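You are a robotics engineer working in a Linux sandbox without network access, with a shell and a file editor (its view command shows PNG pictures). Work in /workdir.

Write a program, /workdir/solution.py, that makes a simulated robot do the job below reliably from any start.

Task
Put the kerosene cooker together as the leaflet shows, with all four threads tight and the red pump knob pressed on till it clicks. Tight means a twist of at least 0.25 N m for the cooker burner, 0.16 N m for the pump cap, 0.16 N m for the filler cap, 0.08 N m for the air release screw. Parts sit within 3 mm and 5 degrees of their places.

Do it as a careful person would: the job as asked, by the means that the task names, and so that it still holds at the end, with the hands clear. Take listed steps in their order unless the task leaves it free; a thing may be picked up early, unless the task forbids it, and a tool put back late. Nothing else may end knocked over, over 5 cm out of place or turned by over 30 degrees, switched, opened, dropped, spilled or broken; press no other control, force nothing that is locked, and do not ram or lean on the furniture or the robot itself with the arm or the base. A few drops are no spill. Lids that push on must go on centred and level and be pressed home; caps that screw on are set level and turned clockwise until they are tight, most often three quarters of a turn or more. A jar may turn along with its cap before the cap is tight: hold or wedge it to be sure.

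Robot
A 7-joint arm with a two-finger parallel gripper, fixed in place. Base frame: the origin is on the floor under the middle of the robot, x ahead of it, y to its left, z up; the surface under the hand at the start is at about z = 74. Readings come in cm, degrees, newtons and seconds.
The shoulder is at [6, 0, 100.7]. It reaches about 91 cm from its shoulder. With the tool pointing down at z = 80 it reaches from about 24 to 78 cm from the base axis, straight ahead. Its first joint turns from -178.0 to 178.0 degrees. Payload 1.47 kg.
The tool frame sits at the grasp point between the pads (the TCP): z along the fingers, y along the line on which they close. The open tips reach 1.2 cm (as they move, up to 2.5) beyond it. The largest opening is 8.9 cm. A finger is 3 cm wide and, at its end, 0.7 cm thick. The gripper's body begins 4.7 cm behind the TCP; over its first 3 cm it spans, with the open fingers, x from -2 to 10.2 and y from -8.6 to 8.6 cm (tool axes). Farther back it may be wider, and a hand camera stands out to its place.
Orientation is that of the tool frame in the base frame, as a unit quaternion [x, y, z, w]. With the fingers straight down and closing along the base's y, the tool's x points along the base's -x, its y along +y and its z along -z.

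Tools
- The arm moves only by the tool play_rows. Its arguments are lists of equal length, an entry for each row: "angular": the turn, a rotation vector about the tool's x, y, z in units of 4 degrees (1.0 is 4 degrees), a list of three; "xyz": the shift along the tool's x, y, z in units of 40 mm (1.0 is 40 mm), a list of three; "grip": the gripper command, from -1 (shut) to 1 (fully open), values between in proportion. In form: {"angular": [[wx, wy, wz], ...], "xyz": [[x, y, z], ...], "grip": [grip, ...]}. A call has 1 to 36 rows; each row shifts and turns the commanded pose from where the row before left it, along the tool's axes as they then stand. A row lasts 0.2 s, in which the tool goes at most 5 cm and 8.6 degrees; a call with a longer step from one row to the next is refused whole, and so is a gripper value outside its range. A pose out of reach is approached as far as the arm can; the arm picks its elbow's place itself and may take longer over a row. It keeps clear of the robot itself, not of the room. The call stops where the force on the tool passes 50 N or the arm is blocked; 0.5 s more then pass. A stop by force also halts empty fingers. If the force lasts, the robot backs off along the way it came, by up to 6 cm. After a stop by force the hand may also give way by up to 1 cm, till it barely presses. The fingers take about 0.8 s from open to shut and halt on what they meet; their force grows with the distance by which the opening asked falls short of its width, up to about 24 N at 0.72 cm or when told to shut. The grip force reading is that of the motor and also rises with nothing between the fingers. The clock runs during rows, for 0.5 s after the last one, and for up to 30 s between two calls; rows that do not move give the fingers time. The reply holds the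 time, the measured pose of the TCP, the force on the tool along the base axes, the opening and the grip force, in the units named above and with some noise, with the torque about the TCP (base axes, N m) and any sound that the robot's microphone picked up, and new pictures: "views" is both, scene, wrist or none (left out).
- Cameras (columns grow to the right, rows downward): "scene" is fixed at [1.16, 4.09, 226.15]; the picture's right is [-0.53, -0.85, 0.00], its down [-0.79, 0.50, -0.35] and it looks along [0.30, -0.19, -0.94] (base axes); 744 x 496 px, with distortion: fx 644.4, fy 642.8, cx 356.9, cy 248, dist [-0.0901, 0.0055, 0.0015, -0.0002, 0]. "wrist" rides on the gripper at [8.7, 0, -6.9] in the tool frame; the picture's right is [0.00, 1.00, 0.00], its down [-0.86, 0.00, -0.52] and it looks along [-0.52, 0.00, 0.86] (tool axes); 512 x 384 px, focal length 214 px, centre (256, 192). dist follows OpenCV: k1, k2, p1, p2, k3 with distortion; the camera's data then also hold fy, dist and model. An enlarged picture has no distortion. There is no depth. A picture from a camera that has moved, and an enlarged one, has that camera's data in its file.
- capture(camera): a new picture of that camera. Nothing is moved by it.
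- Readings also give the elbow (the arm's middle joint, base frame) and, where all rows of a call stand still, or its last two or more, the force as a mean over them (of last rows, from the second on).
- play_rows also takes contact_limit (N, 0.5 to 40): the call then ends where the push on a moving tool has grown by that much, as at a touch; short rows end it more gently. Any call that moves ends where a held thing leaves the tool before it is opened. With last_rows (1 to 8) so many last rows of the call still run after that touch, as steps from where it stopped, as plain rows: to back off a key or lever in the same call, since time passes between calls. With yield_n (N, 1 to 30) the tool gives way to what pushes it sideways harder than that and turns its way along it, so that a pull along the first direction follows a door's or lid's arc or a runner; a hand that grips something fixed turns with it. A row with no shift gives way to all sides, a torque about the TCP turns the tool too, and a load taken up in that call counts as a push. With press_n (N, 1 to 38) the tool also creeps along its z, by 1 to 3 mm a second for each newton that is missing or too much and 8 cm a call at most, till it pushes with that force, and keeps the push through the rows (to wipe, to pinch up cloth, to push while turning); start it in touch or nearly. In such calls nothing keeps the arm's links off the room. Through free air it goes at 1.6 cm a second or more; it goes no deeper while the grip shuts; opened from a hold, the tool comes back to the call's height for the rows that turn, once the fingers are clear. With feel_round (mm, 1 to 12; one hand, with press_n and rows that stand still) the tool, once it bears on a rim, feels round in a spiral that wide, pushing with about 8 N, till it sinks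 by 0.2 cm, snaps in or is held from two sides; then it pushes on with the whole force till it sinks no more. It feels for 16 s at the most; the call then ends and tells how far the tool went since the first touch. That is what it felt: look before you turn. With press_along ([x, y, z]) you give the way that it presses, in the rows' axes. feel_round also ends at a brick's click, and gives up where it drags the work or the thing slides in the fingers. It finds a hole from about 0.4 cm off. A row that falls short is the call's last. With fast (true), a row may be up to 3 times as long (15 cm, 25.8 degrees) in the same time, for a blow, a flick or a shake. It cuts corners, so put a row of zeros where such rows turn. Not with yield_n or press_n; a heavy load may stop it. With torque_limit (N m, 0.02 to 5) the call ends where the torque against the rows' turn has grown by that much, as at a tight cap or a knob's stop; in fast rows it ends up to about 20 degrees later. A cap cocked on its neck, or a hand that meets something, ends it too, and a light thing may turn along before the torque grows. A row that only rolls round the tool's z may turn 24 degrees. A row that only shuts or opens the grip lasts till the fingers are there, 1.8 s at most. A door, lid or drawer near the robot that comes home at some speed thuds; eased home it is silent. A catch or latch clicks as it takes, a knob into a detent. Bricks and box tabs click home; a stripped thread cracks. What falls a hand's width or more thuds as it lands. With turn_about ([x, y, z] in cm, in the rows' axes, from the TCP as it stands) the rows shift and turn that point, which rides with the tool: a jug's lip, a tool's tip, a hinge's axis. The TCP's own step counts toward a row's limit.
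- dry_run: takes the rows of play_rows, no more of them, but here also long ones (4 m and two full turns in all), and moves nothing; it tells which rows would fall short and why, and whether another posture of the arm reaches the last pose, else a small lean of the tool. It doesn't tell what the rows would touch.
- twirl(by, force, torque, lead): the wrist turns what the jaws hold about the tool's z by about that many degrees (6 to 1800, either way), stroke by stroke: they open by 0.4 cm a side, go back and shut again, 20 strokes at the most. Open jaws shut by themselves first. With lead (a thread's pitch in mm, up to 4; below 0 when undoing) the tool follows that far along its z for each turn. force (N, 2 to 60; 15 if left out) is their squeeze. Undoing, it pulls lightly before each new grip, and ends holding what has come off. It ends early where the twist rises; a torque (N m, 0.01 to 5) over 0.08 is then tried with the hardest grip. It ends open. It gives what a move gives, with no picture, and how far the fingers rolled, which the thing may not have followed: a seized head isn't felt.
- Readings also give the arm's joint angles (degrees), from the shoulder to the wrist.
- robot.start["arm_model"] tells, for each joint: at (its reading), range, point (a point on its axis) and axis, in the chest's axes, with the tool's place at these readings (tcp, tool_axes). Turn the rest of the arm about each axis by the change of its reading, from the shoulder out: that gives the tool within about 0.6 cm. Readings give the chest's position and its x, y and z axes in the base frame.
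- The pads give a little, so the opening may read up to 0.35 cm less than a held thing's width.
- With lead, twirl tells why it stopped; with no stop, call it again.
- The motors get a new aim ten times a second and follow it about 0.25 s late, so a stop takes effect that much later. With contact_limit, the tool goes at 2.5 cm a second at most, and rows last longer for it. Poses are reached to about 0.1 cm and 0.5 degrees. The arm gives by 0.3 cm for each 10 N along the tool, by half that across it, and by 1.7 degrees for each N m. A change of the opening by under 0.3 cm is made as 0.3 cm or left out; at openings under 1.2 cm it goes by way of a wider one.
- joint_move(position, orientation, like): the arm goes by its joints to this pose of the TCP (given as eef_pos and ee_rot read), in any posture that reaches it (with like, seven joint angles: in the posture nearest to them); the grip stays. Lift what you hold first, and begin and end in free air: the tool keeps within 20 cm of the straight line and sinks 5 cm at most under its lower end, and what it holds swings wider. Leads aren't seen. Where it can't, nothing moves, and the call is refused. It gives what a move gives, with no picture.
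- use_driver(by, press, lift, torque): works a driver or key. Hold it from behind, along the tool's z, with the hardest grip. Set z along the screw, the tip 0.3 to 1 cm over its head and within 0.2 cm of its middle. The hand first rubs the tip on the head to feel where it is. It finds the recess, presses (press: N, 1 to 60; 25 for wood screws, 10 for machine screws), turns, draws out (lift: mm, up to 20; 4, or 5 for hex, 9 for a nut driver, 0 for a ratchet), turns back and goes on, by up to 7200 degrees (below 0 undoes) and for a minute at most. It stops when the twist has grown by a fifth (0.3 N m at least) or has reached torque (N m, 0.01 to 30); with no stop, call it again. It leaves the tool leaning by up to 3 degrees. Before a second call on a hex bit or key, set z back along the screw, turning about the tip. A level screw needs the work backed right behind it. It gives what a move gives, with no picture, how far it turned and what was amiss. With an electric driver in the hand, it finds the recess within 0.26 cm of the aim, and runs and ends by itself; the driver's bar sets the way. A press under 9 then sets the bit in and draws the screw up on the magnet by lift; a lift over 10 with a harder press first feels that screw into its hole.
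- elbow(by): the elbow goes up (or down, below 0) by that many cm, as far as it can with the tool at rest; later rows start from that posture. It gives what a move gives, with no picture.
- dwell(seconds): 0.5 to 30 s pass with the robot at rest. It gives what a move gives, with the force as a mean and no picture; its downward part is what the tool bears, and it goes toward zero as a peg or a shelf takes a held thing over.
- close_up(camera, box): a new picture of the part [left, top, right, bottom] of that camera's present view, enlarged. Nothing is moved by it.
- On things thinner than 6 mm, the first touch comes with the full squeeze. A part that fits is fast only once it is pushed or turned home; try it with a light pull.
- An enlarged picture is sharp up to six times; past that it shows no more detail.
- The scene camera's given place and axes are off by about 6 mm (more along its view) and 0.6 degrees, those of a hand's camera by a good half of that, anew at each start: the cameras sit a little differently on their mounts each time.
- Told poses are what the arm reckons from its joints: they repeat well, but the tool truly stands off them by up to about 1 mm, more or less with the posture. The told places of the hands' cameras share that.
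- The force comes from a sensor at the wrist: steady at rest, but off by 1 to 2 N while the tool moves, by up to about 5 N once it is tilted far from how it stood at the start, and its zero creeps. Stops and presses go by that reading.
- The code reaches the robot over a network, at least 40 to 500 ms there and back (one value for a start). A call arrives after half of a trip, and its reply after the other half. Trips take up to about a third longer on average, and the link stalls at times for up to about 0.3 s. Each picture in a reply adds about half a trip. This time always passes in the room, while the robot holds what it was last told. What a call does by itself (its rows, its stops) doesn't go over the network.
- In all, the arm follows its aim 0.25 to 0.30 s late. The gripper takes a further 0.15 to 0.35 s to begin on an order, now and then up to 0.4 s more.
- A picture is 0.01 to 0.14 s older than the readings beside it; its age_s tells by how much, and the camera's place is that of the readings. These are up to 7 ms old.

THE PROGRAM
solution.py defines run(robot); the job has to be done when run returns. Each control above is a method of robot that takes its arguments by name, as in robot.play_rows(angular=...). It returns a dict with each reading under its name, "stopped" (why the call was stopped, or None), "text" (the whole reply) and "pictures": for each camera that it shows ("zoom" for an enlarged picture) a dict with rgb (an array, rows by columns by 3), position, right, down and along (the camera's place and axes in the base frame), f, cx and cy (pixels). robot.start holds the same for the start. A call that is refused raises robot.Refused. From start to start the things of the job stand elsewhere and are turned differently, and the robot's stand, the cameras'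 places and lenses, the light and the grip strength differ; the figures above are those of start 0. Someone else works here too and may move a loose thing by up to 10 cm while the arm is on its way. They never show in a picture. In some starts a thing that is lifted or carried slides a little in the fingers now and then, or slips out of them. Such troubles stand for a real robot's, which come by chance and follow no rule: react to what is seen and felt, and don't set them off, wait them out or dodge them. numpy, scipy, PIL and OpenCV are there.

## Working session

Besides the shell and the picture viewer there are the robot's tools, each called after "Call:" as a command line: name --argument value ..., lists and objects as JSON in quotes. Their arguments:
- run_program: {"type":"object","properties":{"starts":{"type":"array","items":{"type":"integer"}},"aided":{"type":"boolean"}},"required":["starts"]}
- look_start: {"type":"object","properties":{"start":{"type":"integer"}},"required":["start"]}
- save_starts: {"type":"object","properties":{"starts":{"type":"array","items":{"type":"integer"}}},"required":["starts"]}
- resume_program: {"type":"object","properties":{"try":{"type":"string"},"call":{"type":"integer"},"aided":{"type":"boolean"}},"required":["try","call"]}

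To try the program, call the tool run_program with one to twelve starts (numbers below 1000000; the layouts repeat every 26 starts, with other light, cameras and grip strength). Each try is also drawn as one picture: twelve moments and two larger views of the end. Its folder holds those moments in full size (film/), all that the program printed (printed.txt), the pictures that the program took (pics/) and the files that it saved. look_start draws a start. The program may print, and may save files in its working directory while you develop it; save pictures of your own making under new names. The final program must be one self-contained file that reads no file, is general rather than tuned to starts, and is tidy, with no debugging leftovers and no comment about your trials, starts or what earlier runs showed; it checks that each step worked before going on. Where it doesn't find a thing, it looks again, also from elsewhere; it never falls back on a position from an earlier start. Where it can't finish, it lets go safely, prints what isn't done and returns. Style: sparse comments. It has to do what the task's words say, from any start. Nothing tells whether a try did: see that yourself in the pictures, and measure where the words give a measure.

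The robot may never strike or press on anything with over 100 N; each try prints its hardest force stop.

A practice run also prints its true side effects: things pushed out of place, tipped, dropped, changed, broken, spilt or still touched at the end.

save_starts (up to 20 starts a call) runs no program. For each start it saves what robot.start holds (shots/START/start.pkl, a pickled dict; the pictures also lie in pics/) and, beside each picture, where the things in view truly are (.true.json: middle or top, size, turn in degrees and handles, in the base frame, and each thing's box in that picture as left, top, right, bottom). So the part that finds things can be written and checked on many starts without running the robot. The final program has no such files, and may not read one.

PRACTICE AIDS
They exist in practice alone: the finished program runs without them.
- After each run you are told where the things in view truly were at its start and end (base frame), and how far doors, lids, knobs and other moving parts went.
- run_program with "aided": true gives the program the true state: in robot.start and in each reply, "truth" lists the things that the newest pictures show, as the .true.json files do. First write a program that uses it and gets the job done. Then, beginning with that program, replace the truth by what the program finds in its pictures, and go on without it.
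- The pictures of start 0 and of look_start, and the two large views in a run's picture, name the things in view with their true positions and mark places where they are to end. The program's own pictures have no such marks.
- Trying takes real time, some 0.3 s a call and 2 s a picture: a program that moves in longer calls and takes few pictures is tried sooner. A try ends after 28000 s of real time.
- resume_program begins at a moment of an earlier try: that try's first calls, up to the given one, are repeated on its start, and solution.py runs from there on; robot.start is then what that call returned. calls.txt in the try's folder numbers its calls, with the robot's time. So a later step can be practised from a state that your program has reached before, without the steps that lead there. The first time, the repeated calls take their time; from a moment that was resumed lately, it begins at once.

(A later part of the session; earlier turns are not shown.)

View /workdir/tmp/ends.png

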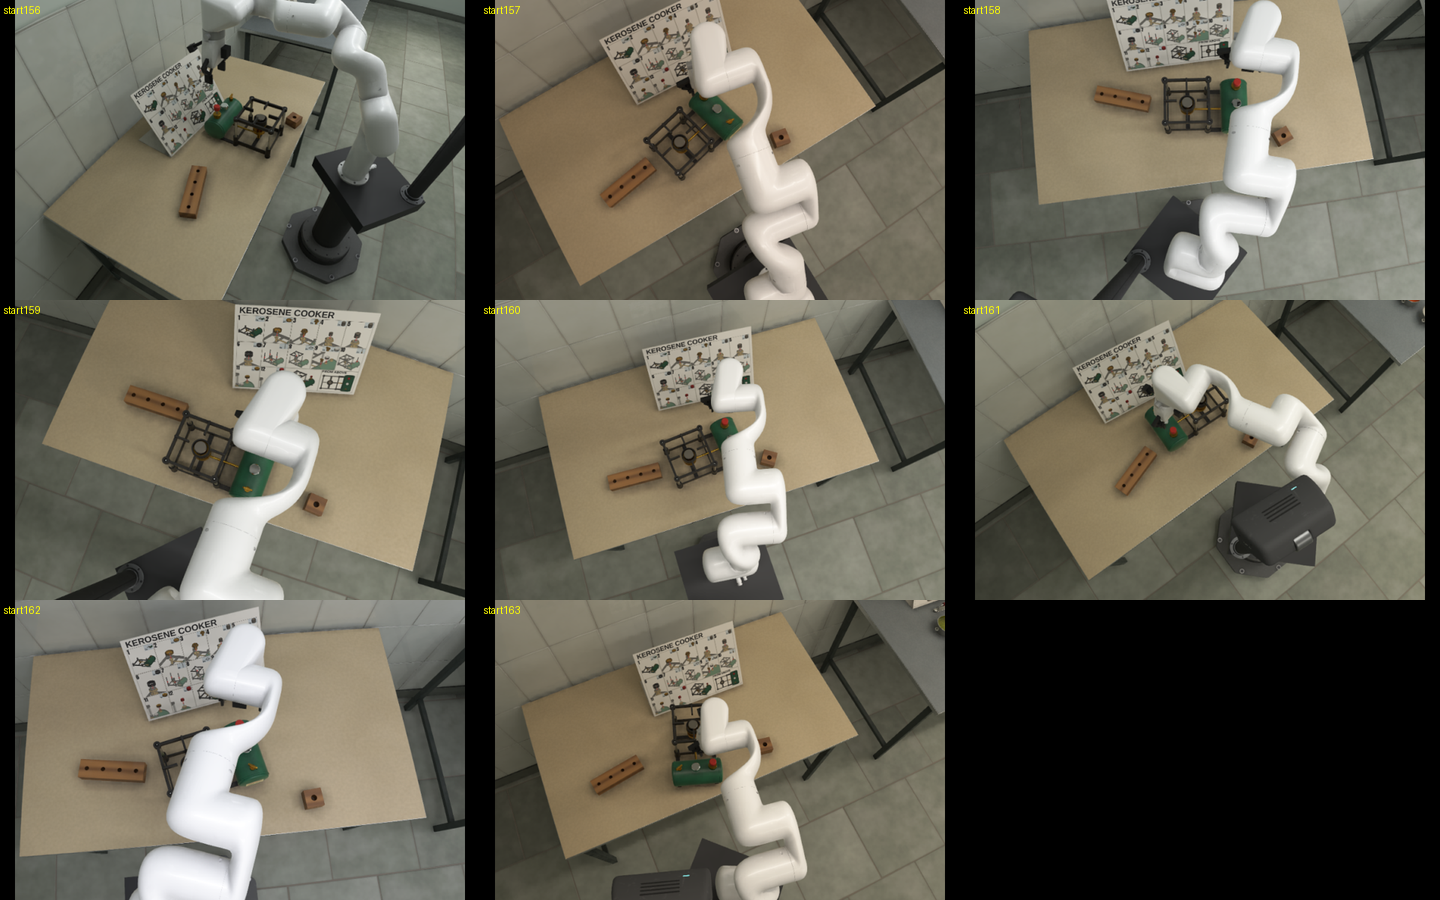

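```bash
cd /workdir; ls runs/061_start169/film; ls runs/061_start169/pics | wc -l; ls runs/061_start169/pics | head -5; cat src/g_scene.py
```

```text
00_0s.png
01_33s.png
02_110s.png
03_194s.png
04_309s.png
05_431s.png
06_671s.png
07_924s.png
08_1149s.png
09_1346s.png
10_1655s.png
11_1898s.png
436
000_scene.json
000_scene.png
000_wrist.json
000_wrist.png
005_zoom.json


# ---------------------------------------------------------------- where things are, and the ways between them

class Scene:
    def __init__(self, arm):
        self.arm = arm
        self.where = {}
        self.carrier = {}
        self.load = self.grip = None
        self.tint = self.inland = None
        self.failed, self.empty = [], Shape()

    def scenery(self, *left_out):
        places = {**self.where, self.load[0].name: self.held_pose()} if self.load else self.where
        return sum((SHAPES[name].at(T) for name, T in places.items() if name not in left_out), Shape())

    def carried_by(self, name):
        return [rider for rider, carrier in self.carrier.items() if carrier == name]

    def place(self, name, T):
        """Notes where a thing is; what it carries goes with it."""
        if name in self.where:
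            for rider in self.carried_by(name):
                self.where[rider] = T @ inverse(self.where[name]) @ self.where[rider]
        else:
            for rider, seat in STOCK.get(name, {}).items():
                self.where[rider], self.carrier[rider] = T @ seat, name
        self.where[name] = T

    def held_pose(self):
        return self.arm.pose @ self.load[1]

    def release(self, T):
        self.where[self.load[0].name], self.load = T, None
        self.arm.open(self.arm.opening + 1.2)

    def still_held(self, landed=False):
        """Checks the grip. A part that has only turned in the fingers is not let go in the air."""
        if not self.load or self.arm.opening > max(0.2, self.grip.width - 0.6):
            return
        part, grip = self.load[0], self.grip
        self.arm.rest()
        if landed or self.arm.opening < 0.2:
            self.release(self.held_pose())
            raise Lost(part.name)
        self.grip = Grip(self.arm.opening, 0)
        if grip is part.grip:
            raise Trouble(f'the {part.name} has turned in the fingers')

    # ---- room to move

    def room(self, poses, balls, scenery):
        """For each pose of the tool, the least gap from the scenery to the balls and the forearm."""
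        points = np.array([np.vstack([apply(T, balls[:, :3]), self.arm.forearm(T)]) for T in poses])
        return (scenery.distance(points) - np.r_[balls[:, 3], [FOREARM] * 3]).min(1)

    def gaps(self, tools, opening, scenery, aslant=False):
        """The same for a hand that comes down to each of those poses."""
        return np.min([self.room([backed(T, h, aslant) for T in tools], hand_balls(opening), scenery)
                       for h in np.arange(0, 14, 1.5)], 0)

    def best_tool(self, tools, opening, scenery, lift, aslant=False):
        """Of these poses of the tool, the one with most room and reach up to lift above it, and its worth."""
        arm = self.arm
        rated = [(min(arm.slack(T), arm.slack(raised(T, lift))), abs(arm.polar(T)[3]), T) for T in tools]
        rated = [(slack, yaw, T) for slack, yaw, T in rated if slack > 0.7 and yaw < 160 and tilt(T) > 133]
        if not rated:
            return -np.inf, None
        gaps = self.gaps([T for _, _, T in rated], opening, scenery, aslant)
        worth = [6 * min(gap - 0.3, 0) + min(gap, 1.5) + 0.3 * min(slack, 3) - yaw / 300
                 - 3 * sum(apart(T, F) < 1 and abs(T[:3, 1] @ F[:3, 1]) > 0.9 for F in self.failed)
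                 for gap, (slack, yaw, T) in zip(gaps, rated)]
        return max(worth), rated[int(np.argmax(worth))][2]

    def plan_put(self, part, tool, opening, seat, symmetry):
        """The best pose of the tool that stands the part on the seat, and its worth."""
        nested = {name for name in self.carried_by('body') if apart(self.where[name], seat) < 1} - {'pan support'}
        return self.best_tool([seat @ pose(R=turn('z', a)) @ tool for a in range(0, 360, symmetry)],
                              opening + 1.2, self.scenery(part.name, *nested), part.entry + 5)

    def slants(self, part):
        """Only a loose part may be come at and drawn out aslant."""
        return (False,) if part.name in self.carrier else (False, True)

    def plan(self, part, grips, seat, symmetry):
        """The grip, and the tool's pose at the part, with which it is best brought to the seat."""
        here, scenery, best = self.where[part.name], self.scenery(part.name), (-np.inf, None, None)
        for aslant, grip in itertools.product(self.slants(part), grips):
            if aslant and best[0] > 0:
                break
            step = 360 if grip.sides and grip.point[0] == 0 else part.symmetry
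            repeats = [here @ pose(R=turn('z', a)) for a in range(0, 360, step)]
            for lean in grip.leans:
                for side in grip.sides or (0,):
                    tool = grip.tool(side, lean)
                    worth, take = self.best_tool([R @ tool for R in repeats], grip.width + min(grip.play, 1.2),
                                                 scenery, max(7, part.entry + 2), aslant)
                    worth -= abs(lean) / 12 + abs(grip.point[1]) / 5 + 2 * (PLAY - grip.play) + aslant / 2
                    worth += self.plan_put(part, tool, grip.width, seat, symmetry)[0]
                    if worth > best[0]:
                        best = worth, grip, take
                if best[0] > 3.6:
                    return best[1:]
        if best[1] is None:
            self.empty += part.shape.at(here)
            raise Lost(part.name, 'seems to be out of reach')
        return best[1:]

    def bulk(self):
        """Balls that wrap the hand and its load, and the scenery without that load."""
        balls = hand_balls(self.arm.opening)
        if not self.load:
            return balls, self.scenery()
        part, held = self.load
        return np.vstack([balls, np.c_[apply(held, part.balls()[:, :3]), part.balls()[:, 3]]]), self.scenery(part.name)

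    def from_edge(self, T):
        """How far that place lies within the table's edge."""
        return self.inland[cell(T[:3, 3])]

    def way_round(self, a, b, inward, balls, scenery):
        """Poses up from a, round the shoulder and down to b. A load is carried no higher than it has to be."""
        length = np.hypot(np.radians(b[0] - a[0]) * max(a[1], b[1]), b[1] - a[1]) + 2 * abs(inward)
        n = int(np.ceil(max(1, length / 2.8, (abs(b[0] - a[0] + b[3] - a[3]) + np.abs(b - a)[4:].sum()) / 7.5)))
        track = np.linspace(a, b, n + 1) - np.outer(np.sin(np.linspace(0, np.pi, n + 1)), [0, inward, 0, 0, 0, 0])
        track[:, 2], track[-1, 2], blocked = a[2], max(a[2], b[2]), np.arange(n + 1)
        while len(blocked) and track[blocked, 2].max() < 122:
            blocked = blocked[self.room([self.arm.drawn_in(*p) for p in track[blocked]], balls, scenery) < 2]
            track[blocked, 2] += 2
        track[:, 2] = [max(track[:, 2] - np.abs(np.arange(n + 1) - i) * (3 if self.load else 0)) for i in range(n + 1)]
        up, down = ([np.r_[end[:2], z, end[3:]] for z in np.arange(end[2] + 3, top, 3)]
                    for end, top in ((a, track[0, 2]), (b, track[-1, 2])))
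        return [self.arm.drawn_in(*p) for p in (*up, *track, *down[::-1])]

    def route(self, goal):
        """The lowest clear way to the goal; with a load it keeps over the table."""
        arm, (balls, scenery) = self.arm, self.bulk()

        def worth(way):
            edge = min(self.from_edge(T) for T in way) if self.load else 6
            return 6 * min(self.room(way, balls, scenery).min(), 1.8) + 30 * min(min(map(arm.slack, way)), 0.3) \
                + 2 * min(edge, 6) - np.mean([T[2, 3] for T in way]) / 2 - len(way) / 3

        way = max((self.way_round(arm.present(), arm.polar(goal), inward, balls, scenery) for inward in (0, 8, 16)),
                  key=worth)
        stops = [arm.pose, *way, goal]
        return [T for A, B in zip(stops, stops[1:]) if np.abs(A - B).max() > 1e-3 for T in between(A, B)]

    def travel(self, goal):
        for _ in range(3):
            way, landing = self.route(goal), []
            while len(way) > 1 and way[-1][2, 3] < min(way[-2][2, 3] - 0.1, TABLE + 28):
                landing.insert(0, way.pop())
            stop = self.arm.follow(way) or self.arm.follow(landing, contact_limit=10)
            self.still_held()
            if stop and not re.search('fell short|left the tool', stop):
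                raise Trouble(f'stopped on the way ({stop})')
            self.arm.straighten()
            if self.arm.is_at(goal, 0.6):
                return
        raise Trouble('the arm does not get to its goal')

    # ---- looking

    def overview(self):
        picture = self.arm.overview()
        if self.load:
            picture.hand += self.load[0].shape.at(self.held_pose())
        return picture

    def peer(self, T, height, aside=0):
        """Takes the camera to where it looks down on that place from about that height."""
        bearing, distance = self.arm.polar(T)[:2]
        near = np.clip(distance - max(0, height - 24), 33, 62)
        lean = np.clip(1.6 * (distance - near), 0, 25)
        self.travel(self.arm.drawn_in(bearing + aside, near, TABLE + height, 0, lean))

    def sweep(self, distance=52, height=118, lean=25):
        """Overviews round the arm, as far as the table goes."""
        survey, first = Survey(self.tint), self.arm.present()[0]
        for step in (30, -30):
            bearing = first
            while step > 0 and not survey.views or self.goes_on(survey, bearing + 0.8 * step):
                bearing += step if survey.views else 0
                self.travel(self.arm.from_polar(bearing, distance, height, 0, lean))
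                survey.add(self.overview())
        self.tint = survey.table
        return survey

    def goes_on(self, survey, bearing):
        ray = self.arm.shoulder[:2] + np.outer(np.arange(30, 86), turn('z', bearing)[:2, 0])
        return abs(bearing) < 150 and survey.share('bare', 0, ray[None]).sum() > 6

    def note(self, survey, names, catalogue=LOOKS, barred=Shape()):
        """Notes the named things that the survey shows, and gives those that it does not."""
        missing = []
        for group in ALIKE:
            wanted = [name for name in group if name in names]
            if wanted:
                loads = {name: sum((SHAPES[rider].at(inverse(self.where[name]) @ self.where[rider])
                                    for rider in self.carried_by(name)), Shape()) for name in wanted}
                others = self.scenery(*wanted, *[rider for name in wanted for rider in self.carried_by(name)])
                found = survey.find(loads, others + barred, catalogue, self.where)
                for name, T in found.items():
                    if name == 'holder' and name in self.where and T[:3, 0] @ self.where[name][:3, 0] < 0:
                        T = T @ pose(R=turn('z', 180))
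                    self.place(name, T)
                missing += [name for name in wanted if name not in found]
        return missing

    def seek(self, names, catalogue=LOOKS, barred=Shape()):
        """Looks for things near where they last were, then all over the table from several distances."""
        if names[0] in self.where:
            survey = Survey(self.tint)
            for height, aside in ((36, -10), (36, 10), (26, 0))[:3 if catalogue[names[0]][-1].shaft else 2]:
                self.peer(self.where[names[0]] @ inverse(catalogue[names[0]][0].offset), height, aside)
                survey.add(self.overview())
            names = self.note(survey, names, catalogue, barred)
        for view in ((52, 118, 25), (62, 108, 20), (36, 112, 25)):
            if names:
                names = self.note(self.sweep(*view), names, catalogue, barred)
        if names:
            raise Trouble(f'not found: {", ".join(names)}')

    def calibrate(self):
        """Finds the hand camera's true seat, and the body exactly."""
        arm, body, pictures = self.arm, self.where['body'], []
        bearing, distance = arm.polar(body @ pose([5, 0, 0]))[:2]
        for aside, yaw in ((12, 0), (12, 115), (-12, -115)):
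            self.travel(arm.from_polar(bearing + aside, np.clip(distance, 35, 60), TABLE + 31, yaw, 0))
            for fitting in FITTINGS:
                picture = arm.look(apply(body, fitting[1]), 3.2)
                if picture is not None:
                    pictures.append((picture, fitting))
        mount, body = calibrate(pictures, body)
        if np.abs(mount).max() > 2:
            raise Trouble('the views of the body do not agree')
        arm.mount = mount
        self.place('body', body)

    def sight(self, shape, T, span, owner, below=0.0, **options):
        """Takes a close-up of the shape and so much below it, and fits it. It belongs to the thing named owner."""
        points = apply(T, shape.edges[:, :3])
        picture = self.arm.look([points, points - below * UP], 0.3 + max(span[:2]))
        if picture is None:
            return Match([], shape, T, span)
        return locate([picture], shape, T, span, others=self.scenery(owner), **options)
```

View /workdir/runs/061_start169/film.png

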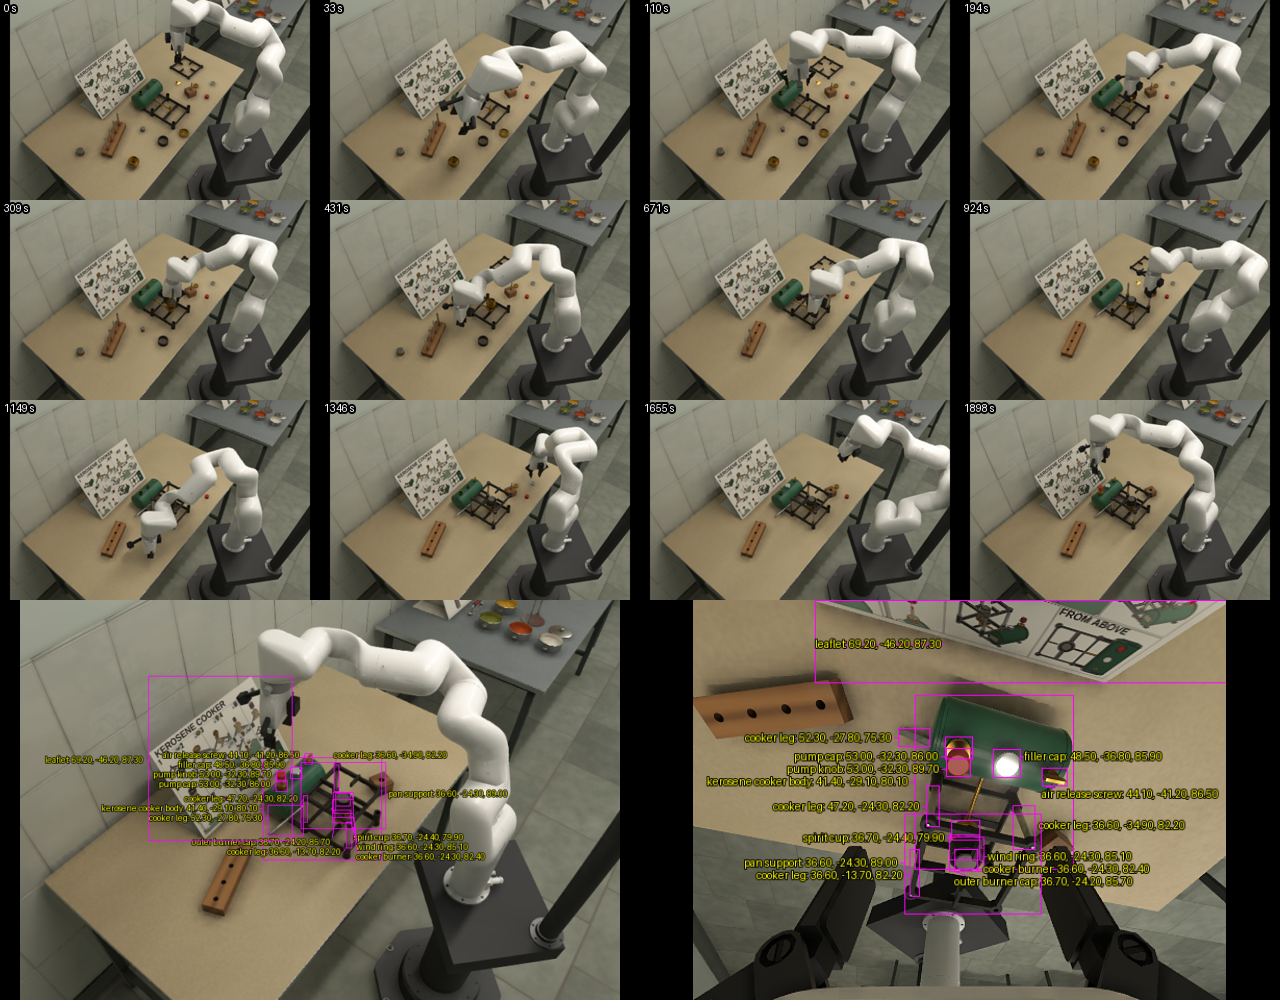

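```bash
cd /workdir && cat src/f_parts.py; awk '$2>640 && $2<930' runs/061_start169/calls.txt | awk '{printf "%s:%s:%s ", $1,int($2),substr($4,1,2)}'
```

```text
# ---------------------------------------------------------------- the parts and their grips

LEANS = (0, 8, 15, 22, 28, 34, -8, -16, -24, 42)
PLAY = 1.6


class Grip:
    """How the fingers take a thing that rests on the table: by that width, opened by play more, at point, their
    lowest corner at the height low. sides are the ways that the hand may face, if it matters; rest is how the thing
    lies."""

    def __init__(self, width, low, point=(0, 0), sides=None, rest=np.eye(4), leans=LEANS, play=PLAY):
        self.width, self.low, self.point, self.sides, self.rest = width, low, point, sides, rest
        self.leans, self.play = leans, play

    def tool(self, yaw, lean):
        """The tool's pose in the thing's frame."""
        R, aside = hand_axes(yaw, lean), -0.9 * np.clip(lean / 20, -1, 1) if abs(lean) < 45 else -1.45
        height = self.low + (1.45 - abs(aside)) * abs(np.sin(np.radians(lean)))
        return inverse(self.rest) @ pose(np.r_[self.point, height] - R @ [aside, 0, finger_tip(self.width)], R)


class Lie(Looks):
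    """A way that a round part lies: tipped by an angle, the point middle of its axis at a height. The fingers
    carry it by its widest place, at that point, or by its ends. Or they take it by width, their rear corner so far
    under and along its axis, and turn it up by flip."""

    def __init__(self, shape, colour, patch, tipped, widest, width, corner, flip=90, roll=0, **options):
        angle, middle, height = tipped
        rest = pose(height * UP, turn('x', angle)) @ pose(-middle * UP)
        _, y, z = apply(rest, [0, -corner[0], corner[1]])
        rest = rest @ pose(R=turn('z', roll))
        super().__init__(shape, colour, max(height, 0.8), *patch, rest=rest, spin=180 * (angle < 180), **options)
        self.carries = self.across(widest, height) + self.by_ends() if self.spin else [Grip(width, z + 0.2, rest=rest)]
        self.lever = Grip(width, z, (0, y), (90,), rest, (max(58, flip - 38),))
        self.flip = flip

    def across(self, width, height, along=0):
        """Grips across its axis: from above, and swayed round it as far as the table lets the lower finger."""
        reach = width / 2 + 1.1
        sway = min(np.arcsin((height - 0.15) / reach), np.radians(25))
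        low = height - min((height - reach * np.sin(sway)) / np.cos(sway), 0.9)
        swayed = [Grip(width, low, (0, along), (90, -90), self.rest @ pose(R=turn('z', a)), LEANS[:4], 0.8)
                  for a in np.degrees([sway, -sway]) if self.shape is not AIR_SCREW]
        return [Grip(width, max(0.12, height - 0.9), (0, along), (90, -90), self.rest)] + swayed

    def by_ends(self):
        _, y, z = apply(self.rest, self.shape.edges[:, :3]).T
        low = max(0.12, min(z[y < y.min() + 0.1].mean(), z[y > y.max() - 0.1].mean()) - 0.6)
        return [Grip(np.ptp(y), low, (0, (y.min() + y.max()) / 2), (0, 180), self.rest)]

    def flat(self, T):
        """The nearest pose in which it lies so on the table."""
        ground = T @ inverse(self.rest)
        return standing(*ground[:2, 3], heading(ground[:3, 0])) @ self.rest

    def is_flat(self, T):
        points = self.shape.edges[:, :3]
        return np.abs(apply(T, points) - apply(self.flat(T), points))[:, 2].max() < 0.7

    def flip_poses(self, T):
        """The tool's poses that turn the part lying at T up, with its lowest edge on the table."""
        take = T @ self.lever.tool(90, self.lever.leans[0])
        pivot = pose((T @ inverse(self.rest))[:3, 3], take[:3, :3])
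        swings = [pivot @ pose(R=turn('y', -a)) @ inverse(pivot) for a in np.linspace(0, self.flip, 17)[1:]]
        return [take] + [raised(S @ take, TABLE - apply(S @ T, self.shape.edges[:, :3])[:, 2].min()) for S in swings]


class Rod(Lie):
    """A long part that lies on the table or across other things, and shows by its shiny shaft. It can also be
    carried by that shaft's width, at the places along."""

    def __init__(self, shape, shaft, width, along, *lie):
        super().__init__(shape, 'shiny', disc(1), *lie)
        self.shaft = shaft
        for place in along:
            self.carries += self.across(width, apply(self.rest, shaft[1] * UP)[2], place)

    def by_ends(self):
        return []


def tumbled(shape, colour, radius, bore, height):
    """A cap on its side and upside down."""
    whole = Shape([shape.edges, circle(radius - 0.02, 0), circle(bore, 0)], shape.solids, [(radius, 0.1, height - 0.3)])
    width = 2 * radius
    return [Lie(whole, colour, disc(min(radius, height)), (90, height / 2, radius), width, width,
                (min(radius - 0.12, 2.3), 1.7)),
            Lie(whole, colour, disc(radius), (180, height / 2, height / 2), width, width,
                (min(radius - 1.7, 0.3), height - 0.12))]


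class Thread:
    """The twist that is asked, how far it screws down and its pitch, and the grip and stroke that turn it."""

    def __init__(self, twist, depth, pitch, grip=None, stroke=240):
        self.twist, self.depth, self.pitch, self.grip, self.stroke = twist, depth, pitch, grip, stroke
        self.degrees = 360 * depth / pitch


class Part:
    """seat: its foot's place on the body; entry: how far above that it first meets anything; marks: what it
    passes on its way down; symmetry: the turn that leaves it the same; snap: how far it has to be pressed."""

    def __init__(self, name, shape, grip, seat, entry, marks, symmetry=15, thread=None, snap=0.0):
        self.name, self.shape, self.grip, self.seat = name, shape, grip, pose(seat)
        self.entry, self.marks, self.symmetry, self.thread, self.snap = entry, marks, symmetry, thread, snap
        self.loose = thread.depth if thread else snap
        self.radius = np.hypot(*shape.edges[:, :2].T).max()
        self.height = shape.edges[:, 2].max()
        self.long = self.height > 8

    def lie(self, T):
        """The way that it lies in that pose, or None if it stands."""
        lies = [looks for looks in ANY_LOOKS[self.name] if isinstance(looks, Lie) and tilt(T) > 45]
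        return min(lies, key=lambda lie: abs(tilt(lie.rest) - tilt(T)), default=None)

    def carries(self, T):
        """The grips that carry it as it stands or lies in that pose."""
        return self.lie(T).carries if self.lie(T) else [self.grip]

    def balls(self):
        """Balls that wrap it, in its own frame."""
        if self.shape is PAN_SUPPORT:
            return np.array([(*(turn('z', a) @ [7.5, y, 1]), 1.4) for a in (0, 90, 180, 270)
                             for y in np.arange(-7.5, 7, 2.5)])
        r = min(self.radius, 1.0)
        ring = [turn('z', a) @ [self.radius - r, 0, 0] for a in range(0, 360, 45 if self.radius > 1 else 360)]
        return np.array([(x, y, z, 1.2 * r) for x, y, _ in ring for z in np.arange(0.5 * r, self.height, 1.2)])


PARTS = [
    Part('spirit cup', CUP, Grip(5.4, 0.25), (0, 0, 5.2), 1.7, ['stud']),
    Part('burner', BURNER, Grip(4.6, 4.5), (0, 0, 5.5), 1.4, ['stud'], thread=Thread(0.25, 0.6, 0.15)),
    Part('inner cap', INNER_CAP, Grip(2.4, 1.4), (0, 0, 10.1), 1.3, ['burner']),
    Part('outer cap', OUTER_CAP, Grip(3.8, 1.5), (0, 0, 10.1), 2.6, ['burner']),
    Part('wind ring', WIND_RING, Grip(5.56, 0.8), (0, 0, 9.8), 3.5, ['burner']),
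    *[Part(leg, LEG, Grip(1.2, 10.3), (*s, 1.2), 4.0, [f'socket {leg[-1]}']) for leg, s in zip(LEGS, SOCKETS)],
    Part('pan support', PAN_SUPPORT, Grip(0.5, 0.55, (4.85, 0), (0, 180)), (0, 0, 14.0), 1.4, LEGS, 90),
    Part('air screw', AIR_SCREW, Grip(2.96, 1.2, sides=(90, -90)), (*VALVE, 11.2), 1.0, ['valve'],
         thread=Thread(0.08, 0.6, 0.1, Grip(0.5, 1.3), 180)),
    Part('filler cap', FILLER_CAP, Grip(3.2, 0.25), (*FILLER, 11.1), 1.0, ['filler'], thread=Thread(0.16, 0.3, 0.1)),
    Part('plunger', PLUNGER, Grip(0.68, 7.7), (*PUMP, 6.0), 6.2, ['pump']),
    Part('pump cap', PUMP_CAP, Grip(3.2, 0.25), (*PUMP, 11.2), 4.6, ['plunger', 'pump'], thread=Thread(0.16, 0.3, 0.1)),
    Part('knob', KNOB, Grip(2.6, 0.3), (*PUMP, 14.75), 1.1, ['plunger'], snap=0.2),
]
PART = {part.name: part for part in PARTS}
NECK = Grip(2.0, 10.9)

SHAPES = {'body': BODY, 'holder': HOLDER, 'block': BLOCK, 'leaflet': LEAFLET, **{p.name: p.shape for p in PARTS}}
MARKS = dict(zip(['stud', 'valve', 'filler', 'pump', 'socket 1', 'socket 2', 'socket 3', 'socket 4'], FITTINGS))
STOCK = {'holder': {leg: pose([x, 0, 0.6]) for leg, x in zip(LEGS, LEG_HOLES)}, 'block': {'plunger': pose([0, 0, 0.6])}}

LOOKS = {
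    'body': [Looks(BODY, 'green', 6, *slab(5.2, 9.9), 360, (17.2, 0))],
    'leaflet': [Looks(LEAFLET, 'paper', 0, *slab(3, 21.5), 360, (3, 0))],
    'holder': [Looks(HOLDER, 'wood', 3.3, *slab(10.5, 3), 180)],
    'block': [Looks(BLOCK, 'wood', 3.7, *slab(2.8, 2.8), 90)],
    'pan support': [Looks(PAN_SUPPORT, 'steel', 1, PAN_SUPPORT.at(pose([0, 0, -1])), 12, 90)],
    'knob': [Looks(KNOB, 'red', 1.5, *disc(1.3))],
    'burner': [Looks(BURNER, 'brass', 4.5, *disc(2.8))],
    'spirit cup': [Looks(CUP, 'brass', 1, *disc(2.7))],
    'pump cap': [Looks(PUMP_CAP, 'brass', 1.2, *disc(1.6))],
    'air screw': [Looks(AIR_SCREW, 'brass', 1.3, *disc(1.0), spin=90),
                  Lie(AIR_SCREW, 'brass', disc(1.2), (112, 2.05, 0.44), 2.96, 2.96, (0.39, 2), 96, centre=(0, 0.7))],
    'wind ring': [Looks(WIND_RING, 'steel', 1.8, *disc(2.8))],
    'outer cap': [Looks(OUTER_CAP, 'steel', 2.5, *disc(1.9))],
    'filler cap': [Looks(FILLER_CAP, 'steel', 1.2, *disc(1.6))],
    'inner cap': [Looks(INNER_CAP, 'steel', 2, *disc(1.2))],
}
FALLEN = {
    **dict.fromkeys(LEGS, [Looks(LEG, 'shiny', 13.3, *disc(0.5)),
                           Rod(LEG, (0, 14.1), 1.2, (3, -3, 5.5, -4.5), (90, 7, 0.6), 1.2, 1.2, (0.48, 8))]),
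    'plunger': [Looks(PLUNGER, 'brass', 2.8, *disc(0.85)),
                Rod(WHOLE_PLUNGER, (3, 9.8), 0.68, (-3, -6), (91, 2.25, 0.84), 1.7, 1.7, (0.7, 2.2), 91)],
    'burner': [Lie(WHOLE_BURNER, 'brass', disc(2.6), (67.5, 4.15, 2.76), 5.8, 4.6, (1.45, 4.95), 67.5, centre=(0, 0.5)),
               Lie(WHOLE_BURNER, 'brass', disc(2.6), (111, 4.15, 2.76), 5.8, 4.6, (1.45, 6.8), 42, centre=(0, 0.5)),
               Lie(WHOLE_BURNER, 'brass', disc(2.8), (180, 4.15, 1.65), 5.8, 2.56, (0.3, 1.6), 100)],
    'air screw': [Lie(AIR_SCREW, 'brass', disc(1.2), (90, 2.05, 0.83), 2.96, 2.96, (0.7, 2), 80, centre=(0, 0.7)),
                  Lie(AIR_SCREW, 'brass', disc(1.2), (69, 0.55, 0.96), 1.64, 1.64, (0.9, 0.75), 69, 90)],
    'spirit cup': tumbled(CUP, 'brass', 2.7, 0.7, 1.4),
    'inner cap': tumbled(INNER_CAP, 'steel', 1.2, 0.9, 2.5),
    'outer cap': tumbled(OUTER_CAP, 'steel', 1.9, 1.48, 3.17),
    'wind ring': tumbled(WIND_RING, 'steel', 2.78, 2.38, 2.6)[:1],
    'filler cap': tumbled(FILLER_CAP, 'steel', 1.6, 1.22, 1.6),
    'pump cap': tumbled(PUMP_CAP, 'brass', 1.6, 1.32, 1.45),
    'knob': tumbled(KNOB, 'red', 1.3, 0.5, 1.9),
}
ANY_LOOKS = {name: LOOKS.get(name, []) + FALLEN.get(name, []) for name in SHAPES}
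ALIKE = [['body'], ['leaflet'], ['holder'], ['block'], ['pan support'], ['knob'], LEGS, ['plunger'],
         ['burner', 'spirit cup', 'pump cap', 'air screw'], ['wind ring', 'outer cap', 'filler cap', 'inner cap']]
290:643:pl 291:645:pl 292:647:pl 293:651:pl 294:653:dw 295:653:cl 296:656:cl 297:659:pl 298:660:dw 299:662:pl 300:663:dw 301:671:pl 302:673:pl 303:674:pl 304:676:dw 305:676:cl 306:679:pl 307:683:pl 308:685:dw 309:685:cl 310:688:pl 311:689:dw 312:690:cl 313:695:pl 314:697:pl 315:699:pl 316:704:pl 317:706:dw 318:706:cl 319:709:cl 320:712:pl 321:713:dw 322:721:pl 323:723:pl 324:724:pl 325:726:dw 326:726:cl 327:729:pl 328:734:pl 329:736:dw 330:736:cl 331:739:pl 332:740:dw 333:741:cl 334:743:pl 335:744:dw 336:745:pl 337:747:dw 338:748:pl 339:750:dw 340:754:pl 341:756:pl 342:758:pl 343:762:pl 344:763:dw 345:765:pl 346:767:pl 347:770:pl 348:772:pl 349:773:dw 350:774:cl 351:776:pl 352:778:pl 353:780:dw 354:780:cl 355:785:pl 356:786:dw 357:787:cl 358:787:cl 359:788:cl 360:789:cl 361:789:cl 362:790:cl 363:793:pl 364:794:dw 365:795:cl 366:795:cl 367:796:cl 368:797:cl 369:797:cl 370:798:cl 371:801:pl 372:803:pl 373:805:dw 374:805:cl 375:806:cl 376:807:cl 377:807:cl 378:808:cl 379:809:cl 380:820:pl 381:822:dw 382:822:cl 383:823:cl 384:825:pl 385:829:pl 386:831:dw 387:831:cl 388:832:cl 389:838:pl 390:841:pl 391:844:pl 392:846:pl 393:847:dw 394:848:pl 395:850:dw 396:854:pl 397:856:pl 398:858:pl 399:860:pl 400:866:pl 401:867:jo 402:869:dw 403:869:cl 404:870:cl 405:871:cl 406:871:cl 407:872:cl 408:873:cl 409:876:pl 410:877:dw 411:878:cl 412:878:cl 413:879:cl 414:880:cl 415:880:cl 416:881:cl 417:884:pl 418:886:pl 419:888:dw 420:888:cl 421:889:cl 422:889:cl 423:890:cl 424:891:cl 425:892:cl 426:903:pl 427:905:pl 428:907:el 429:908:dw 430:908:cl 431:911:pl 432:913:dw 433:913:cl 434:916:pl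 435:917:pl 436:919:pl 437:921:dw 438:921:cl 439:924:pl 440:925:dw 441:926:cl 442:928:pl 443:929:dw 
```

```bash
cd /workdir && cat src/d_survey.py; cat tmp/devlib.py; cat tmp/mkres.sh
```

```text
# ---------------------------------------------------------------- finding things on the table

CELL = 0.4
CELLS = np.dstack(np.meshgrid(np.arange(-50, 115, CELL), np.arange(-110, 110, CELL), indexing='ij'))


def cell(point):
    return tuple(np.clip(np.round((point[:2] - CELLS[0, 0]) / CELL).astype(int), 0, np.array(CELLS.shape[:2]) - 1))


class Looks:
    """How a thing shows from above: a patch of colour at some height, about the point centre."""

    shaft = None

    def __init__(self, shape, colour, height, patch, size, symmetry=1, centre=(0, 0), rest=np.eye(4), spin=0):
        self.shape, self.colour, self.height, self.patch, self.size = shape, colour, height, patch, size
        self.symmetry, self.spin, self.step = symmetry, spin, min(15, 60 / size)
        self.inland = 3 if colour == 'paper' else -size / 2
        self.rest, self.offset = rest, pose([-centre[0], -centre[1], 0]) @ rest
        self.span = [1 + size / 10, 1 + size / 10, 0, 0, 0, 1.5 * self.step if symmetry > 1 else spin]


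def slab(x, y):
    return Shape(solids=[box([-x, -y, -1], [x, y, 1])]), np.hypot(x, y)


def disc(radius):
    return Shape(solids=[tube(radius, -1, 1)]), radius


class Survey:
    """Overview pictures, sorted by colour and laid flat on the table."""

    def __init__(self, table=None):
        self.views, self.table = [], table

    def add(self, picture):
        r, g, b = np.moveaxis(np.log(cv2.GaussianBlur(picture.rgb.astype(np.float32), (0, 0), 1.3) + 3), 2, 0)
        tint = np.dstack([r - g, g - b, (r + g) / 2])
        if self.table is None:
            self.table = self.warmest_plain(tint[::4, ::4].reshape(-1, 3))
        red, yellow, light = np.moveaxis(tint - self.table, 2, 0)
        masks = {'bare': (np.abs(red) < 0.08) & (np.abs(yellow) < 0.08) & (light > -0.7),
                 'green': red < -0.35, 'red': (red > 0.3) & (yellow < -0.1), 'brass': (yellow > 0.3) & (red > -0.2),
                 'wood': (red > 0.13) & (red < 0.65) & (np.abs(yellow - 0.15) < 0.25),
                 'paper': (np.abs(red) < 0.2) & (yellow < -0.08) & (light > -0.45)}
        masks['steel'] = ~masks['bare'] & (np.abs(red) < 0.3) & (yellow < 0.15) & ((yellow < -0.06) | (light < -0.6))
        masks['shiny'] = masks['steel'] & (yellow < -0.06) & (light > -0.8)
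        u, v = np.meshgrid(np.arange(8, r.shape[1], 16), np.arange(8, r.shape[0], 16))
        rays = unit(np.dstack([u - picture.centre[0], v - picture.centre[1], picture.f + 0 * u]))
        hidden = picture.hand.hides(apply(picture.camera, 20 * rays.reshape(-1, 3)), picture.eye).reshape(u.shape)
        masks['any'] = cv2.resize(np.uint8(~hidden), r.shape[::-1], interpolation=cv2.INTER_NEAREST) > 0
        masks = {name: np.uint8(255) * (mask & masks['any']) for name, mask in masks.items()}
        thin = cv2.morphologyEx(cv2.medianBlur(masks['shiny'], 5), cv2.MORPH_TOPHAT, np.ones((45, 45)))
        masks['shiny'] = cv2.GaussianBlur(thin, (0, 0), 4)
        self.views.append((picture, masks))

    @staticmethod
    def warmest_plain(tints):
        warmth = tints[:, 0] + tints[:, 1]
        level = np.percentile(warmth, 91)
        for _ in range(5):
            tint = np.median(tints[np.abs(warmth - level) < 0.07], 0)
            level = tint[0] + tint[1]
        return tint

    def share(self, colour, height=0.0, points=CELLS):
        """For points at that height, the share of the views in which they have the colour."""
        points = np.dstack([points, np.full(points.shape[:2], TABLE + height)])
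        count, seen = np.zeros((2, *points.shape[:2]), np.float32)
        for picture, masks in self.views:
            uv = picture.project(points).astype(np.float32)
            count += cv2.remap(masks[colour], uv, None, cv2.INTER_LINEAR)
            seen += cv2.remap(masks['any'], uv, None, cv2.INTER_LINEAR)
        return count / np.maximum(seen, 255)

    def table_top(self):
        """For each cell, how far it lies within the table's edge."""
        labels, _ = ndimage.label(ndimage.binary_opening(self.share('bare') > 0.6, iterations=3))
        top = np.zeros(labels.shape, np.uint8)
        if labels.any():
            wide = np.flatnonzero(np.bincount(labels.ravel())[1:] > 150 / CELL ** 2) + 1
            corners = np.argwhere(np.isin(labels, wide) if len(wide) else labels)[:, ::-1]
            cv2.fillConvexPoly(top, cv2.convexHull(np.int32(corners)), 1)
        return CELL * (ndimage.distance_transform_edt(top) - ndimage.distance_transform_edt(1 - top))

    def candidates(self, looks, free, count):
        """The likeliest poses of a patch of that colour and outline with bare table round it."""
        inside, around = self.share(looks.colour, looks.height), self.share('bare', looks.height)
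        span = np.arange(-int(looks.size / CELL) - 6, int(looks.size / CELL) + 7) * CELL
        offsets = np.dstack([*np.meshgrid(span, span, indexing='ij'), np.zeros((len(span),) * 2)])
        found = []
        for yaw in np.arange(0, looks.symmetry, looks.step):
            gap = looks.patch.distance(offsets @ turn('z', yaw))
            core, band = np.float32(gap < 0.05), np.float32((gap > 0.7) & (gap < 2))
            fill = cv2.filter2D(inside, -1, core / core.sum())
            fit = fill * (1 + cv2.filter2D(around - inside, -1, band / band.sum())) * free
            peaks = np.argwhere((fit == cv2.dilate(fit, np.ones((9, 9)))) & (fit > 0.25))
            found += [(fit[i, j], standing(*CELLS[i, j], yaw)) for i, j in peaks]
        best = []
        for fit, T in sorted(found, key=lambda f: -f[0]):
            if len(best) < count and all(apart(T, B) > 2.5 or T[:3, 0] @ B[:3, 0] < 0.9 for _, B in best):
                best.append((fit, T))
        return best

    def streaks(self):
        """Long and thin shiny patches: each with its picture and the pixels of its two ends."""
        for picture, masks in self.views:
            for contour in cv2.findContours(np.uint8(masks['shiny'] > 110), cv2.RETR_LIST, cv2.CHAIN_APPROX_SIMPLE)[0]:
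                middle, (a, b), angle = cv2.minAreaRect(contour)
                if max(a, b) > 4 * max(min(a, b), 8):
                    yield picture, middle + np.outer([-0.5, 0.5], turn('z', angle + 90 * (b > a))[:2, 0] * max(a, b))

    def rods(self, shaft, others, inland):
        """Scores and poses of a part with that shiny shaft. Its ends are at the heights where the views agree: on the
        table, or propped up by other things."""
        low, high = shaft
        heights = np.array([h for h in itertools.product(np.arange(0.7, 11, 0.2), repeat=2) if min(h) < 6])
        along = np.linspace(-0.075, 1.075, 24)
        for picture, ends in self.streaks():
            rays = np.c_[ends - picture.centre, [picture.f] * 2] @ picture.camera[:3, :3].T
            tips = picture.eye + rays * ((TABLE + heights - picture.eye[2]) / rays[:, 2])[..., None]
            points = tips[:, :1] + (tips[:, 1:] - tips[:, :1]) * along[:, None]
            length = np.linalg.norm(tips[:, 1] - tips[:, 0], axis=1) / (high - low)
            scores = self.share('shiny', points[..., 2] - TABLE, points[..., :2]) @ np.sign(along * (1 - along)) / 20
            scores -= np.maximum(3 * (length - 1.1), 0.6 * (1 - length).clip(0)) + 0.01 * heights.mean(1)
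            scores[np.ptp(heights, axis=1) > 0.66 * length * (high - low)] = 0
            ranked = np.argsort(-scores)[:200]
            whole = np.linspace(-low, high, 24)[:, None] / (high - low)
            props = others.distance(tips[ranked, :1] + (tips[ranked, 1:] - tips[ranked, :1]) * whole).min(1) < 1.2
            best = max([0, *ranked[props]], key=lambda i: scores[i] - 0.03 * (i > 0))
            middle, z = tips[best].mean(0) - 0.15 * UP, unit(tips[best, 1] - tips[best, 0])
            if scores[best] > 0.4 and inland[cell(middle)] > 0 and np.mean(others.distance(points[best]) < 0.4) < 0.3 \
                    and others.hides(points[best], picture.eye).mean() < 0.5:
                x = unit(np.cross(UP, z))
                yield scores[best], pose(middle - z * (low + high) / 2, np.c_[x, np.cross(z, x), z])

    def patches(self, looks, load, others, free, count):
        """Scores and poses of the candidates whose edges fit."""
        for fit, T in self.candidates(looks, free, count):
            near = sorted([p for p, _ in self.views if p.frames(T[:3, 3])], key=lambda p: apart(p.camera, T))
            match = Match(near[:3], looks.shape + load, T @ looks.offset, looks.span, T, others).search(0.14, 0.04)
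            if match.score > 0.27 and match.count > 0.25 * len(looks.shape.edges):
                yield match.score * min(1, np.sqrt(match.count / 100)) + 0.1 * fit, match.pose

    def find(self, loads, others, catalogue, last):
        """Poses of the named things, each with the shape that it carries, away from the others and rather near
        their last places: the best fits first, and no two at one place."""
        def likely(name, points):
            return np.maximum(1 - np.linalg.norm(points - last[name][:2, 3], axis=-1) / 40, 0.5) if name in last else 1

        coarse = np.dstack([CELLS[::2, ::2], np.full(CELLS[::2, ::2].shape[:2], TABLE + 0.5)])
        free = cv2.resize(np.float32(others.distance(coarse) > 0.6), CELLS.shape[1::-1])
        fits, inland, count = [], self.table_top(), 4 + max(2, len(loads))
        for name, load in loads.items():
            for looks in catalogue[name]:
                if looks.shaft:
                    seen = [(score * likely(name, T[:2, 3]), T) for score, T in self.rods(looks.shaft, others, inland)]
                else:
                    chance = likely(name, CELLS) * free * (inland > looks.inland)
                    seen = self.patches(looks, load, others, chance, count)
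                fits += [(score, name, T) for score, T in seen]
        found = {}
        for _, name, T in sorted(fits, key=lambda f: -f[0]):
            if name not in found and all(apart(T, other) > 2.3 for other in found.values()):
                found[name] = T
        return found

# ======== dev only
import pickle, os, time, traceback
LOG=open('log.txt','w'); COUNT=[0]; NCALL=[0]
def fmt(x): return np.round(x,2).tolist() if isinstance(x,np.ndarray) else round(float(x),2) if isinstance(x,(float,np.floating)) else x
def log(*a): print(*[fmt(x) for x in a],file=LOG,flush=True)
class Counted:
    def __init__(s,r): s.r=r; s.start=r.start; s.Refused=r.Refused
    def __getattr__(s,n):
        def f(**k):
            NCALL[0]+=1
            return getattr(s.r,n)(**k)
        return f
_init=Arm.__init__
def init(self,robot): _init(self,Counted(robot))
Arm.__init__=init
_call=Arm.call
SKIP=('clock','eef_pos','ee_rot','wrist_force','moment','opening','finger_force','joint angles','elbow','chest position','chest axes',"joints allow a turn about the tool's z of",'mean force')
def call(self,name,**k):
    r=_call(self,name,**k)
    extra=[l[:46] if l.startswith('stopped in row') and 'as much as was asked' in l else l for l in r['text'].split('\n') if l.split(':')[0] not in SKIP]
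    log('    .',NCALL[0],f"{r['clock']}s",name.replace('play_',''),len(k.get('xyz',[])) or '',{a:b for a,b in k.items() if a not in('xyz','angular','grip','position','orientation','like','seconds','press_along')} or '',r['eef_pos'],'F',r.get('mean force',r['wrist_force']),'M',r['moment'],'o',r['opening'],r['finger_force'],['q']+[round(x) for x in r['joint angles']] if len(k.get('xyz',[]))>8 and len(k)==3 or name in('joint_move','elbow') else '',extra or '')
    return r
Arm.call=call
_locate=locate
def locate(pictures,shape,T,span,pivot=None,others=Shape(),**k):
    m=_locate(pictures,shape,T,span,pivot=pivot,others=others,**k); COUNT[0]+=1
    name=[k for k,v in {**SHAPES,**{a:b[0] for a,b in MARKS.items()},'spigot':SPIGOT,**{k+'@':v[-1].shape for k,v in FALLEN.items()}}.items() if v is shape] or ['?']
    log('  fit',COUNT[0],name[0],'score',m.score,'n',m.count,'x',m.x[m.span>0],'at',m.pose[:3,3],*(['tilt',round(tilt(m.pose))] if tilt(m.pose)>20 else []))
    for j,p in enumerate(pictures[:4]):
        im=p.rgb[:,:,::-1].copy()
        for u in p.project(apply(m.pose,p.outline(shape,m.pose,others)[:,:3])): cv2.circle(im,tuple(np.round(u).astype(int)),1,(255,255,0),-1)
        cv2.imwrite(f'f{COUNT[0]:03d}_{j}_{name[0].replace(" ","")}.jpg',im)
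    pickle.dump(([(cv2.imencode('.png',p.rgb)[1],p.f,p.centre,p.told,p.camera,p.hand.solids) for p in pictures],name[0],T,span,pivot,others.solids,m.pose),open(f'f{COUNT[0]:03d}.pkl','wb'))
    return m
def save(job,tag):
    a={k:v for k,v in job.arm.__dict__.items() if k not in('robot','state')}; j={k:v for k,v in job.__dict__.items() if k!='arm'}
    j['grip']=None; j['empty']=None; j['load']=j['load'] and (j['load'][0].name,j['load'][1]); a['lens']=dict(a['lens'])
    pickle.dump((a,j,NCALL[0]),open(f's{NCALL[0]:04d}.pkl','wb')); log('## saved',tag,NCALL[0])
def restore(robot,path):
    a,j,NCALL[0]=pickle.load(open(path,'rb')); arm=Arm.__new__(Arm); arm.__dict__.update(a); arm.robot=Counted(robot); arm.state=robot.start
    job=Job(arm); job.__dict__.update(j); job.load=job.load and (PART[job.load[0]],job.load[1]); job.grip=job.load and job.load[0].grip; job.empty=Shape(); return job
def logged(cls,name,show=lambda a,r:''):
    f=getattr(cls,name)
    def g(self,*a,**k):
        t=time.process_time(); r=f(self,*a,**k); log('--',name,*[getattr(x,'name',x) for x in a if isinstance(x,(Part,str))],show(self,r),f'{time.process_time()-t:.1f}cpu'); return r
    setattr(cls,name,g)
logged(Scene,'plan',lambda s,r:(r[0].point,fmt(np.round(s.arm.polar(r[1])))))
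logged(Scene,'calibrate',lambda s,r:(fmt(s.arm.mount),fmt(s.where['body'][:2,3]),fmt(heading(s.where['body'][:3,0]))))
_note0=Scene.note
def note0(self,survey,names,*a):
    t=time.process_time(); r=_note0(self,survey,names,*a)
    log('-- note',NCALL[0],'missing',r,{k:fmt(np.round(self.where[k][:2,3],1))+[round(heading(self.where[k][:3,0])),round(tilt(self.where[k]))] for k in names if k not in r},f'{time.process_time()-t:.0f}cpu'); return r
Scene.note=note0

logged(Job,'viewpoint',lambda s,r:fmt(np.round(s.arm.polar(r),1)))
_note=Scene.note
def note(self,survey,names,*a):
    w=dict(self.where); c=dict(self.carrier); r=_note(self,survey,names,*a)
    pickle.dump(([(cv2.imencode('.jpg',p.rgb,[cv2.IMWRITE_JPEG_QUALITY,98])[1],p.f,p.centre,p.told,p.camera,p.hand.solids) for p,_ in survey.views],survey.table,names,w,c,dict(self.where)),open(f'n{NCALL[0]:04d}_{len(names)}.pkl','wb')); return r
Scene.note=note
_do=Job.do
def do(self,part):
    log('==',part.name)
    try: _do(self,part)
    except Exception: log(traceback.format_exc()); raise
    save(self,'done '+part.name)
Job.do=do
_prep=Job.prepare
def prep(self):
    try: _prep(self)
    except Exception: log(traceback.format_exc()); raise
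    save(self,'prepared')
logged(Job,'free_spot',lambda s,r:fmt(np.round(r[:2,3],1)))
logged(Job,'tighten',lambda s,r:{k:round(v) for k,v in s.turned.items() if v})
Job.prepare=prep
_rec=Job.recover
def rec(self,trouble): log('!! TROUBLE' if trouble else '== END',trouble); save(self,'trouble'); _rec(self,trouble)
Job.recover=rec
_run=run
def run(robot):
    try: _run(robot)
    except Exception: log(traceback.format_exc()); print(traceback.format_exc()[-300:])
    log('cpu',time.process_time())
#!/bin/sh
# mkres.sh state.pkl 'python lines using job'
cd /workdir; cat tmp/devlib.py > tmp/dev_cur.py; cat >> tmp/dev_cur.py <<EOT

def body(job):
$2
def run(robot):
    job=restore(robot,'/workdir/$1')
    try: body(job)
    except Exception: log(traceback.format_exc()); print(traceback.format_exc()[-300:])
    job.withdraw()
EOT
./build.sh tmp/dev_cur.py
```

```bash
cd /workdir && ls runs/061_start169/pics/*.png | sed 's/.*\///;s/_zoom.png//' | tr '\n' ' ' | cut -c1-1000; echo; cat runs/061_start169/pics/005_zoom.json; cat tmp/mont.py; grep -n "SOCKETS\|LEG_HOLES\|^LEGS" src/b_things.py
```

```text
000_scene.png 000_wrist.png 005 006 007 009 010 011 015 016 017 018 019 020 026 027 028 029 030 031 037 038 039 041 042 043 047 048 049 050 051 052 057 058 059 060 061 062 064 065 069 070 071 072 073 074 075 077 081 082 083 084 085 086 087 088 096 099 109 110 121 126 130 141 142 220 226 229 236 237 244 250 253 261 262 274 279 282 289 290 300 304 307 314 315 322 326 330 336 337 347 351 354 360 361 369 373 376 394 398 401 403 404 405 406 407 410 411 412 413 414 415 419 420 421 422 423 424 427 428 433 434 449 450 451 452 453 454 458 459 460 461 462 463 467 468 469 470 471 472 477 480 485 489 500 501 508 514 517 529 530 531 532 533 545 550 553 562 572 575 587 591 597 598 675 682 685 699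 700 741 747 750 761 762 770 776 779 789 790 791 792 794 795 799 800 801 802 803 804 809 813 819 822 832 833 834 835 836 837 842 843 844 845 846 847 852 856 862 865 871 872 873 912 917 921 931 932 948 

{"position": [45.04, -41.5, 128.0], "right": [-0.7313, -0.6819, 0.0024], "down": [-0.6777, 0.7272, 0.1093], "along": [-0.0763, 0.0783, -0.9941], "f": 684.2, "cx": 512.0, "cy": 614.4, "age_s": 0.051}import sys,cv2,numpy as np
out=sys.argv[1]; cols=int(sys.argv[2]); w=int(sys.argv[3]); fs=sys.argv[4:]
ims=[cv2.imread(f) for f in fs]
h=max(int(round(i.shape[0]*w/i.shape[1])) for i in ims)
T=[]
for f,i in zip(fs,ims):
    j=cv2.resize(i,(w,int(round(i.shape[0]*w/i.shape[1]))),interpolation=cv2.INTER_AREA if w<i.shape[1] else cv2.INTER_CUBIC)
    t=np.zeros((h,w,3),np.uint8); t[:j.shape[0]]=j
    cv2.putText(t,f.split('/')[-1][:-4],(3,14),0,0.45,(0,255,255),1); T.append(t)
while len(T)%cols: T.append(np.zeros_like(T[0]))
cv2.imwrite(out,np.vstack([np.hstack(T[r:r+cols]) for r in range(0,len(T),cols)]))
37:LEGS = [f'leg {i + 1}' for i in range(4)]
38:LEG_HOLES = (-8.0, -2.667, 2.667, 8.0)
48:SOCKETS = [(-7.5, -7.5), (-7.5, 7.5), (7.5, -7.5), (7.5, 7.5)]
60:    + [(SOCKET, (*s, 5)) for s in SOCKETS]
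```

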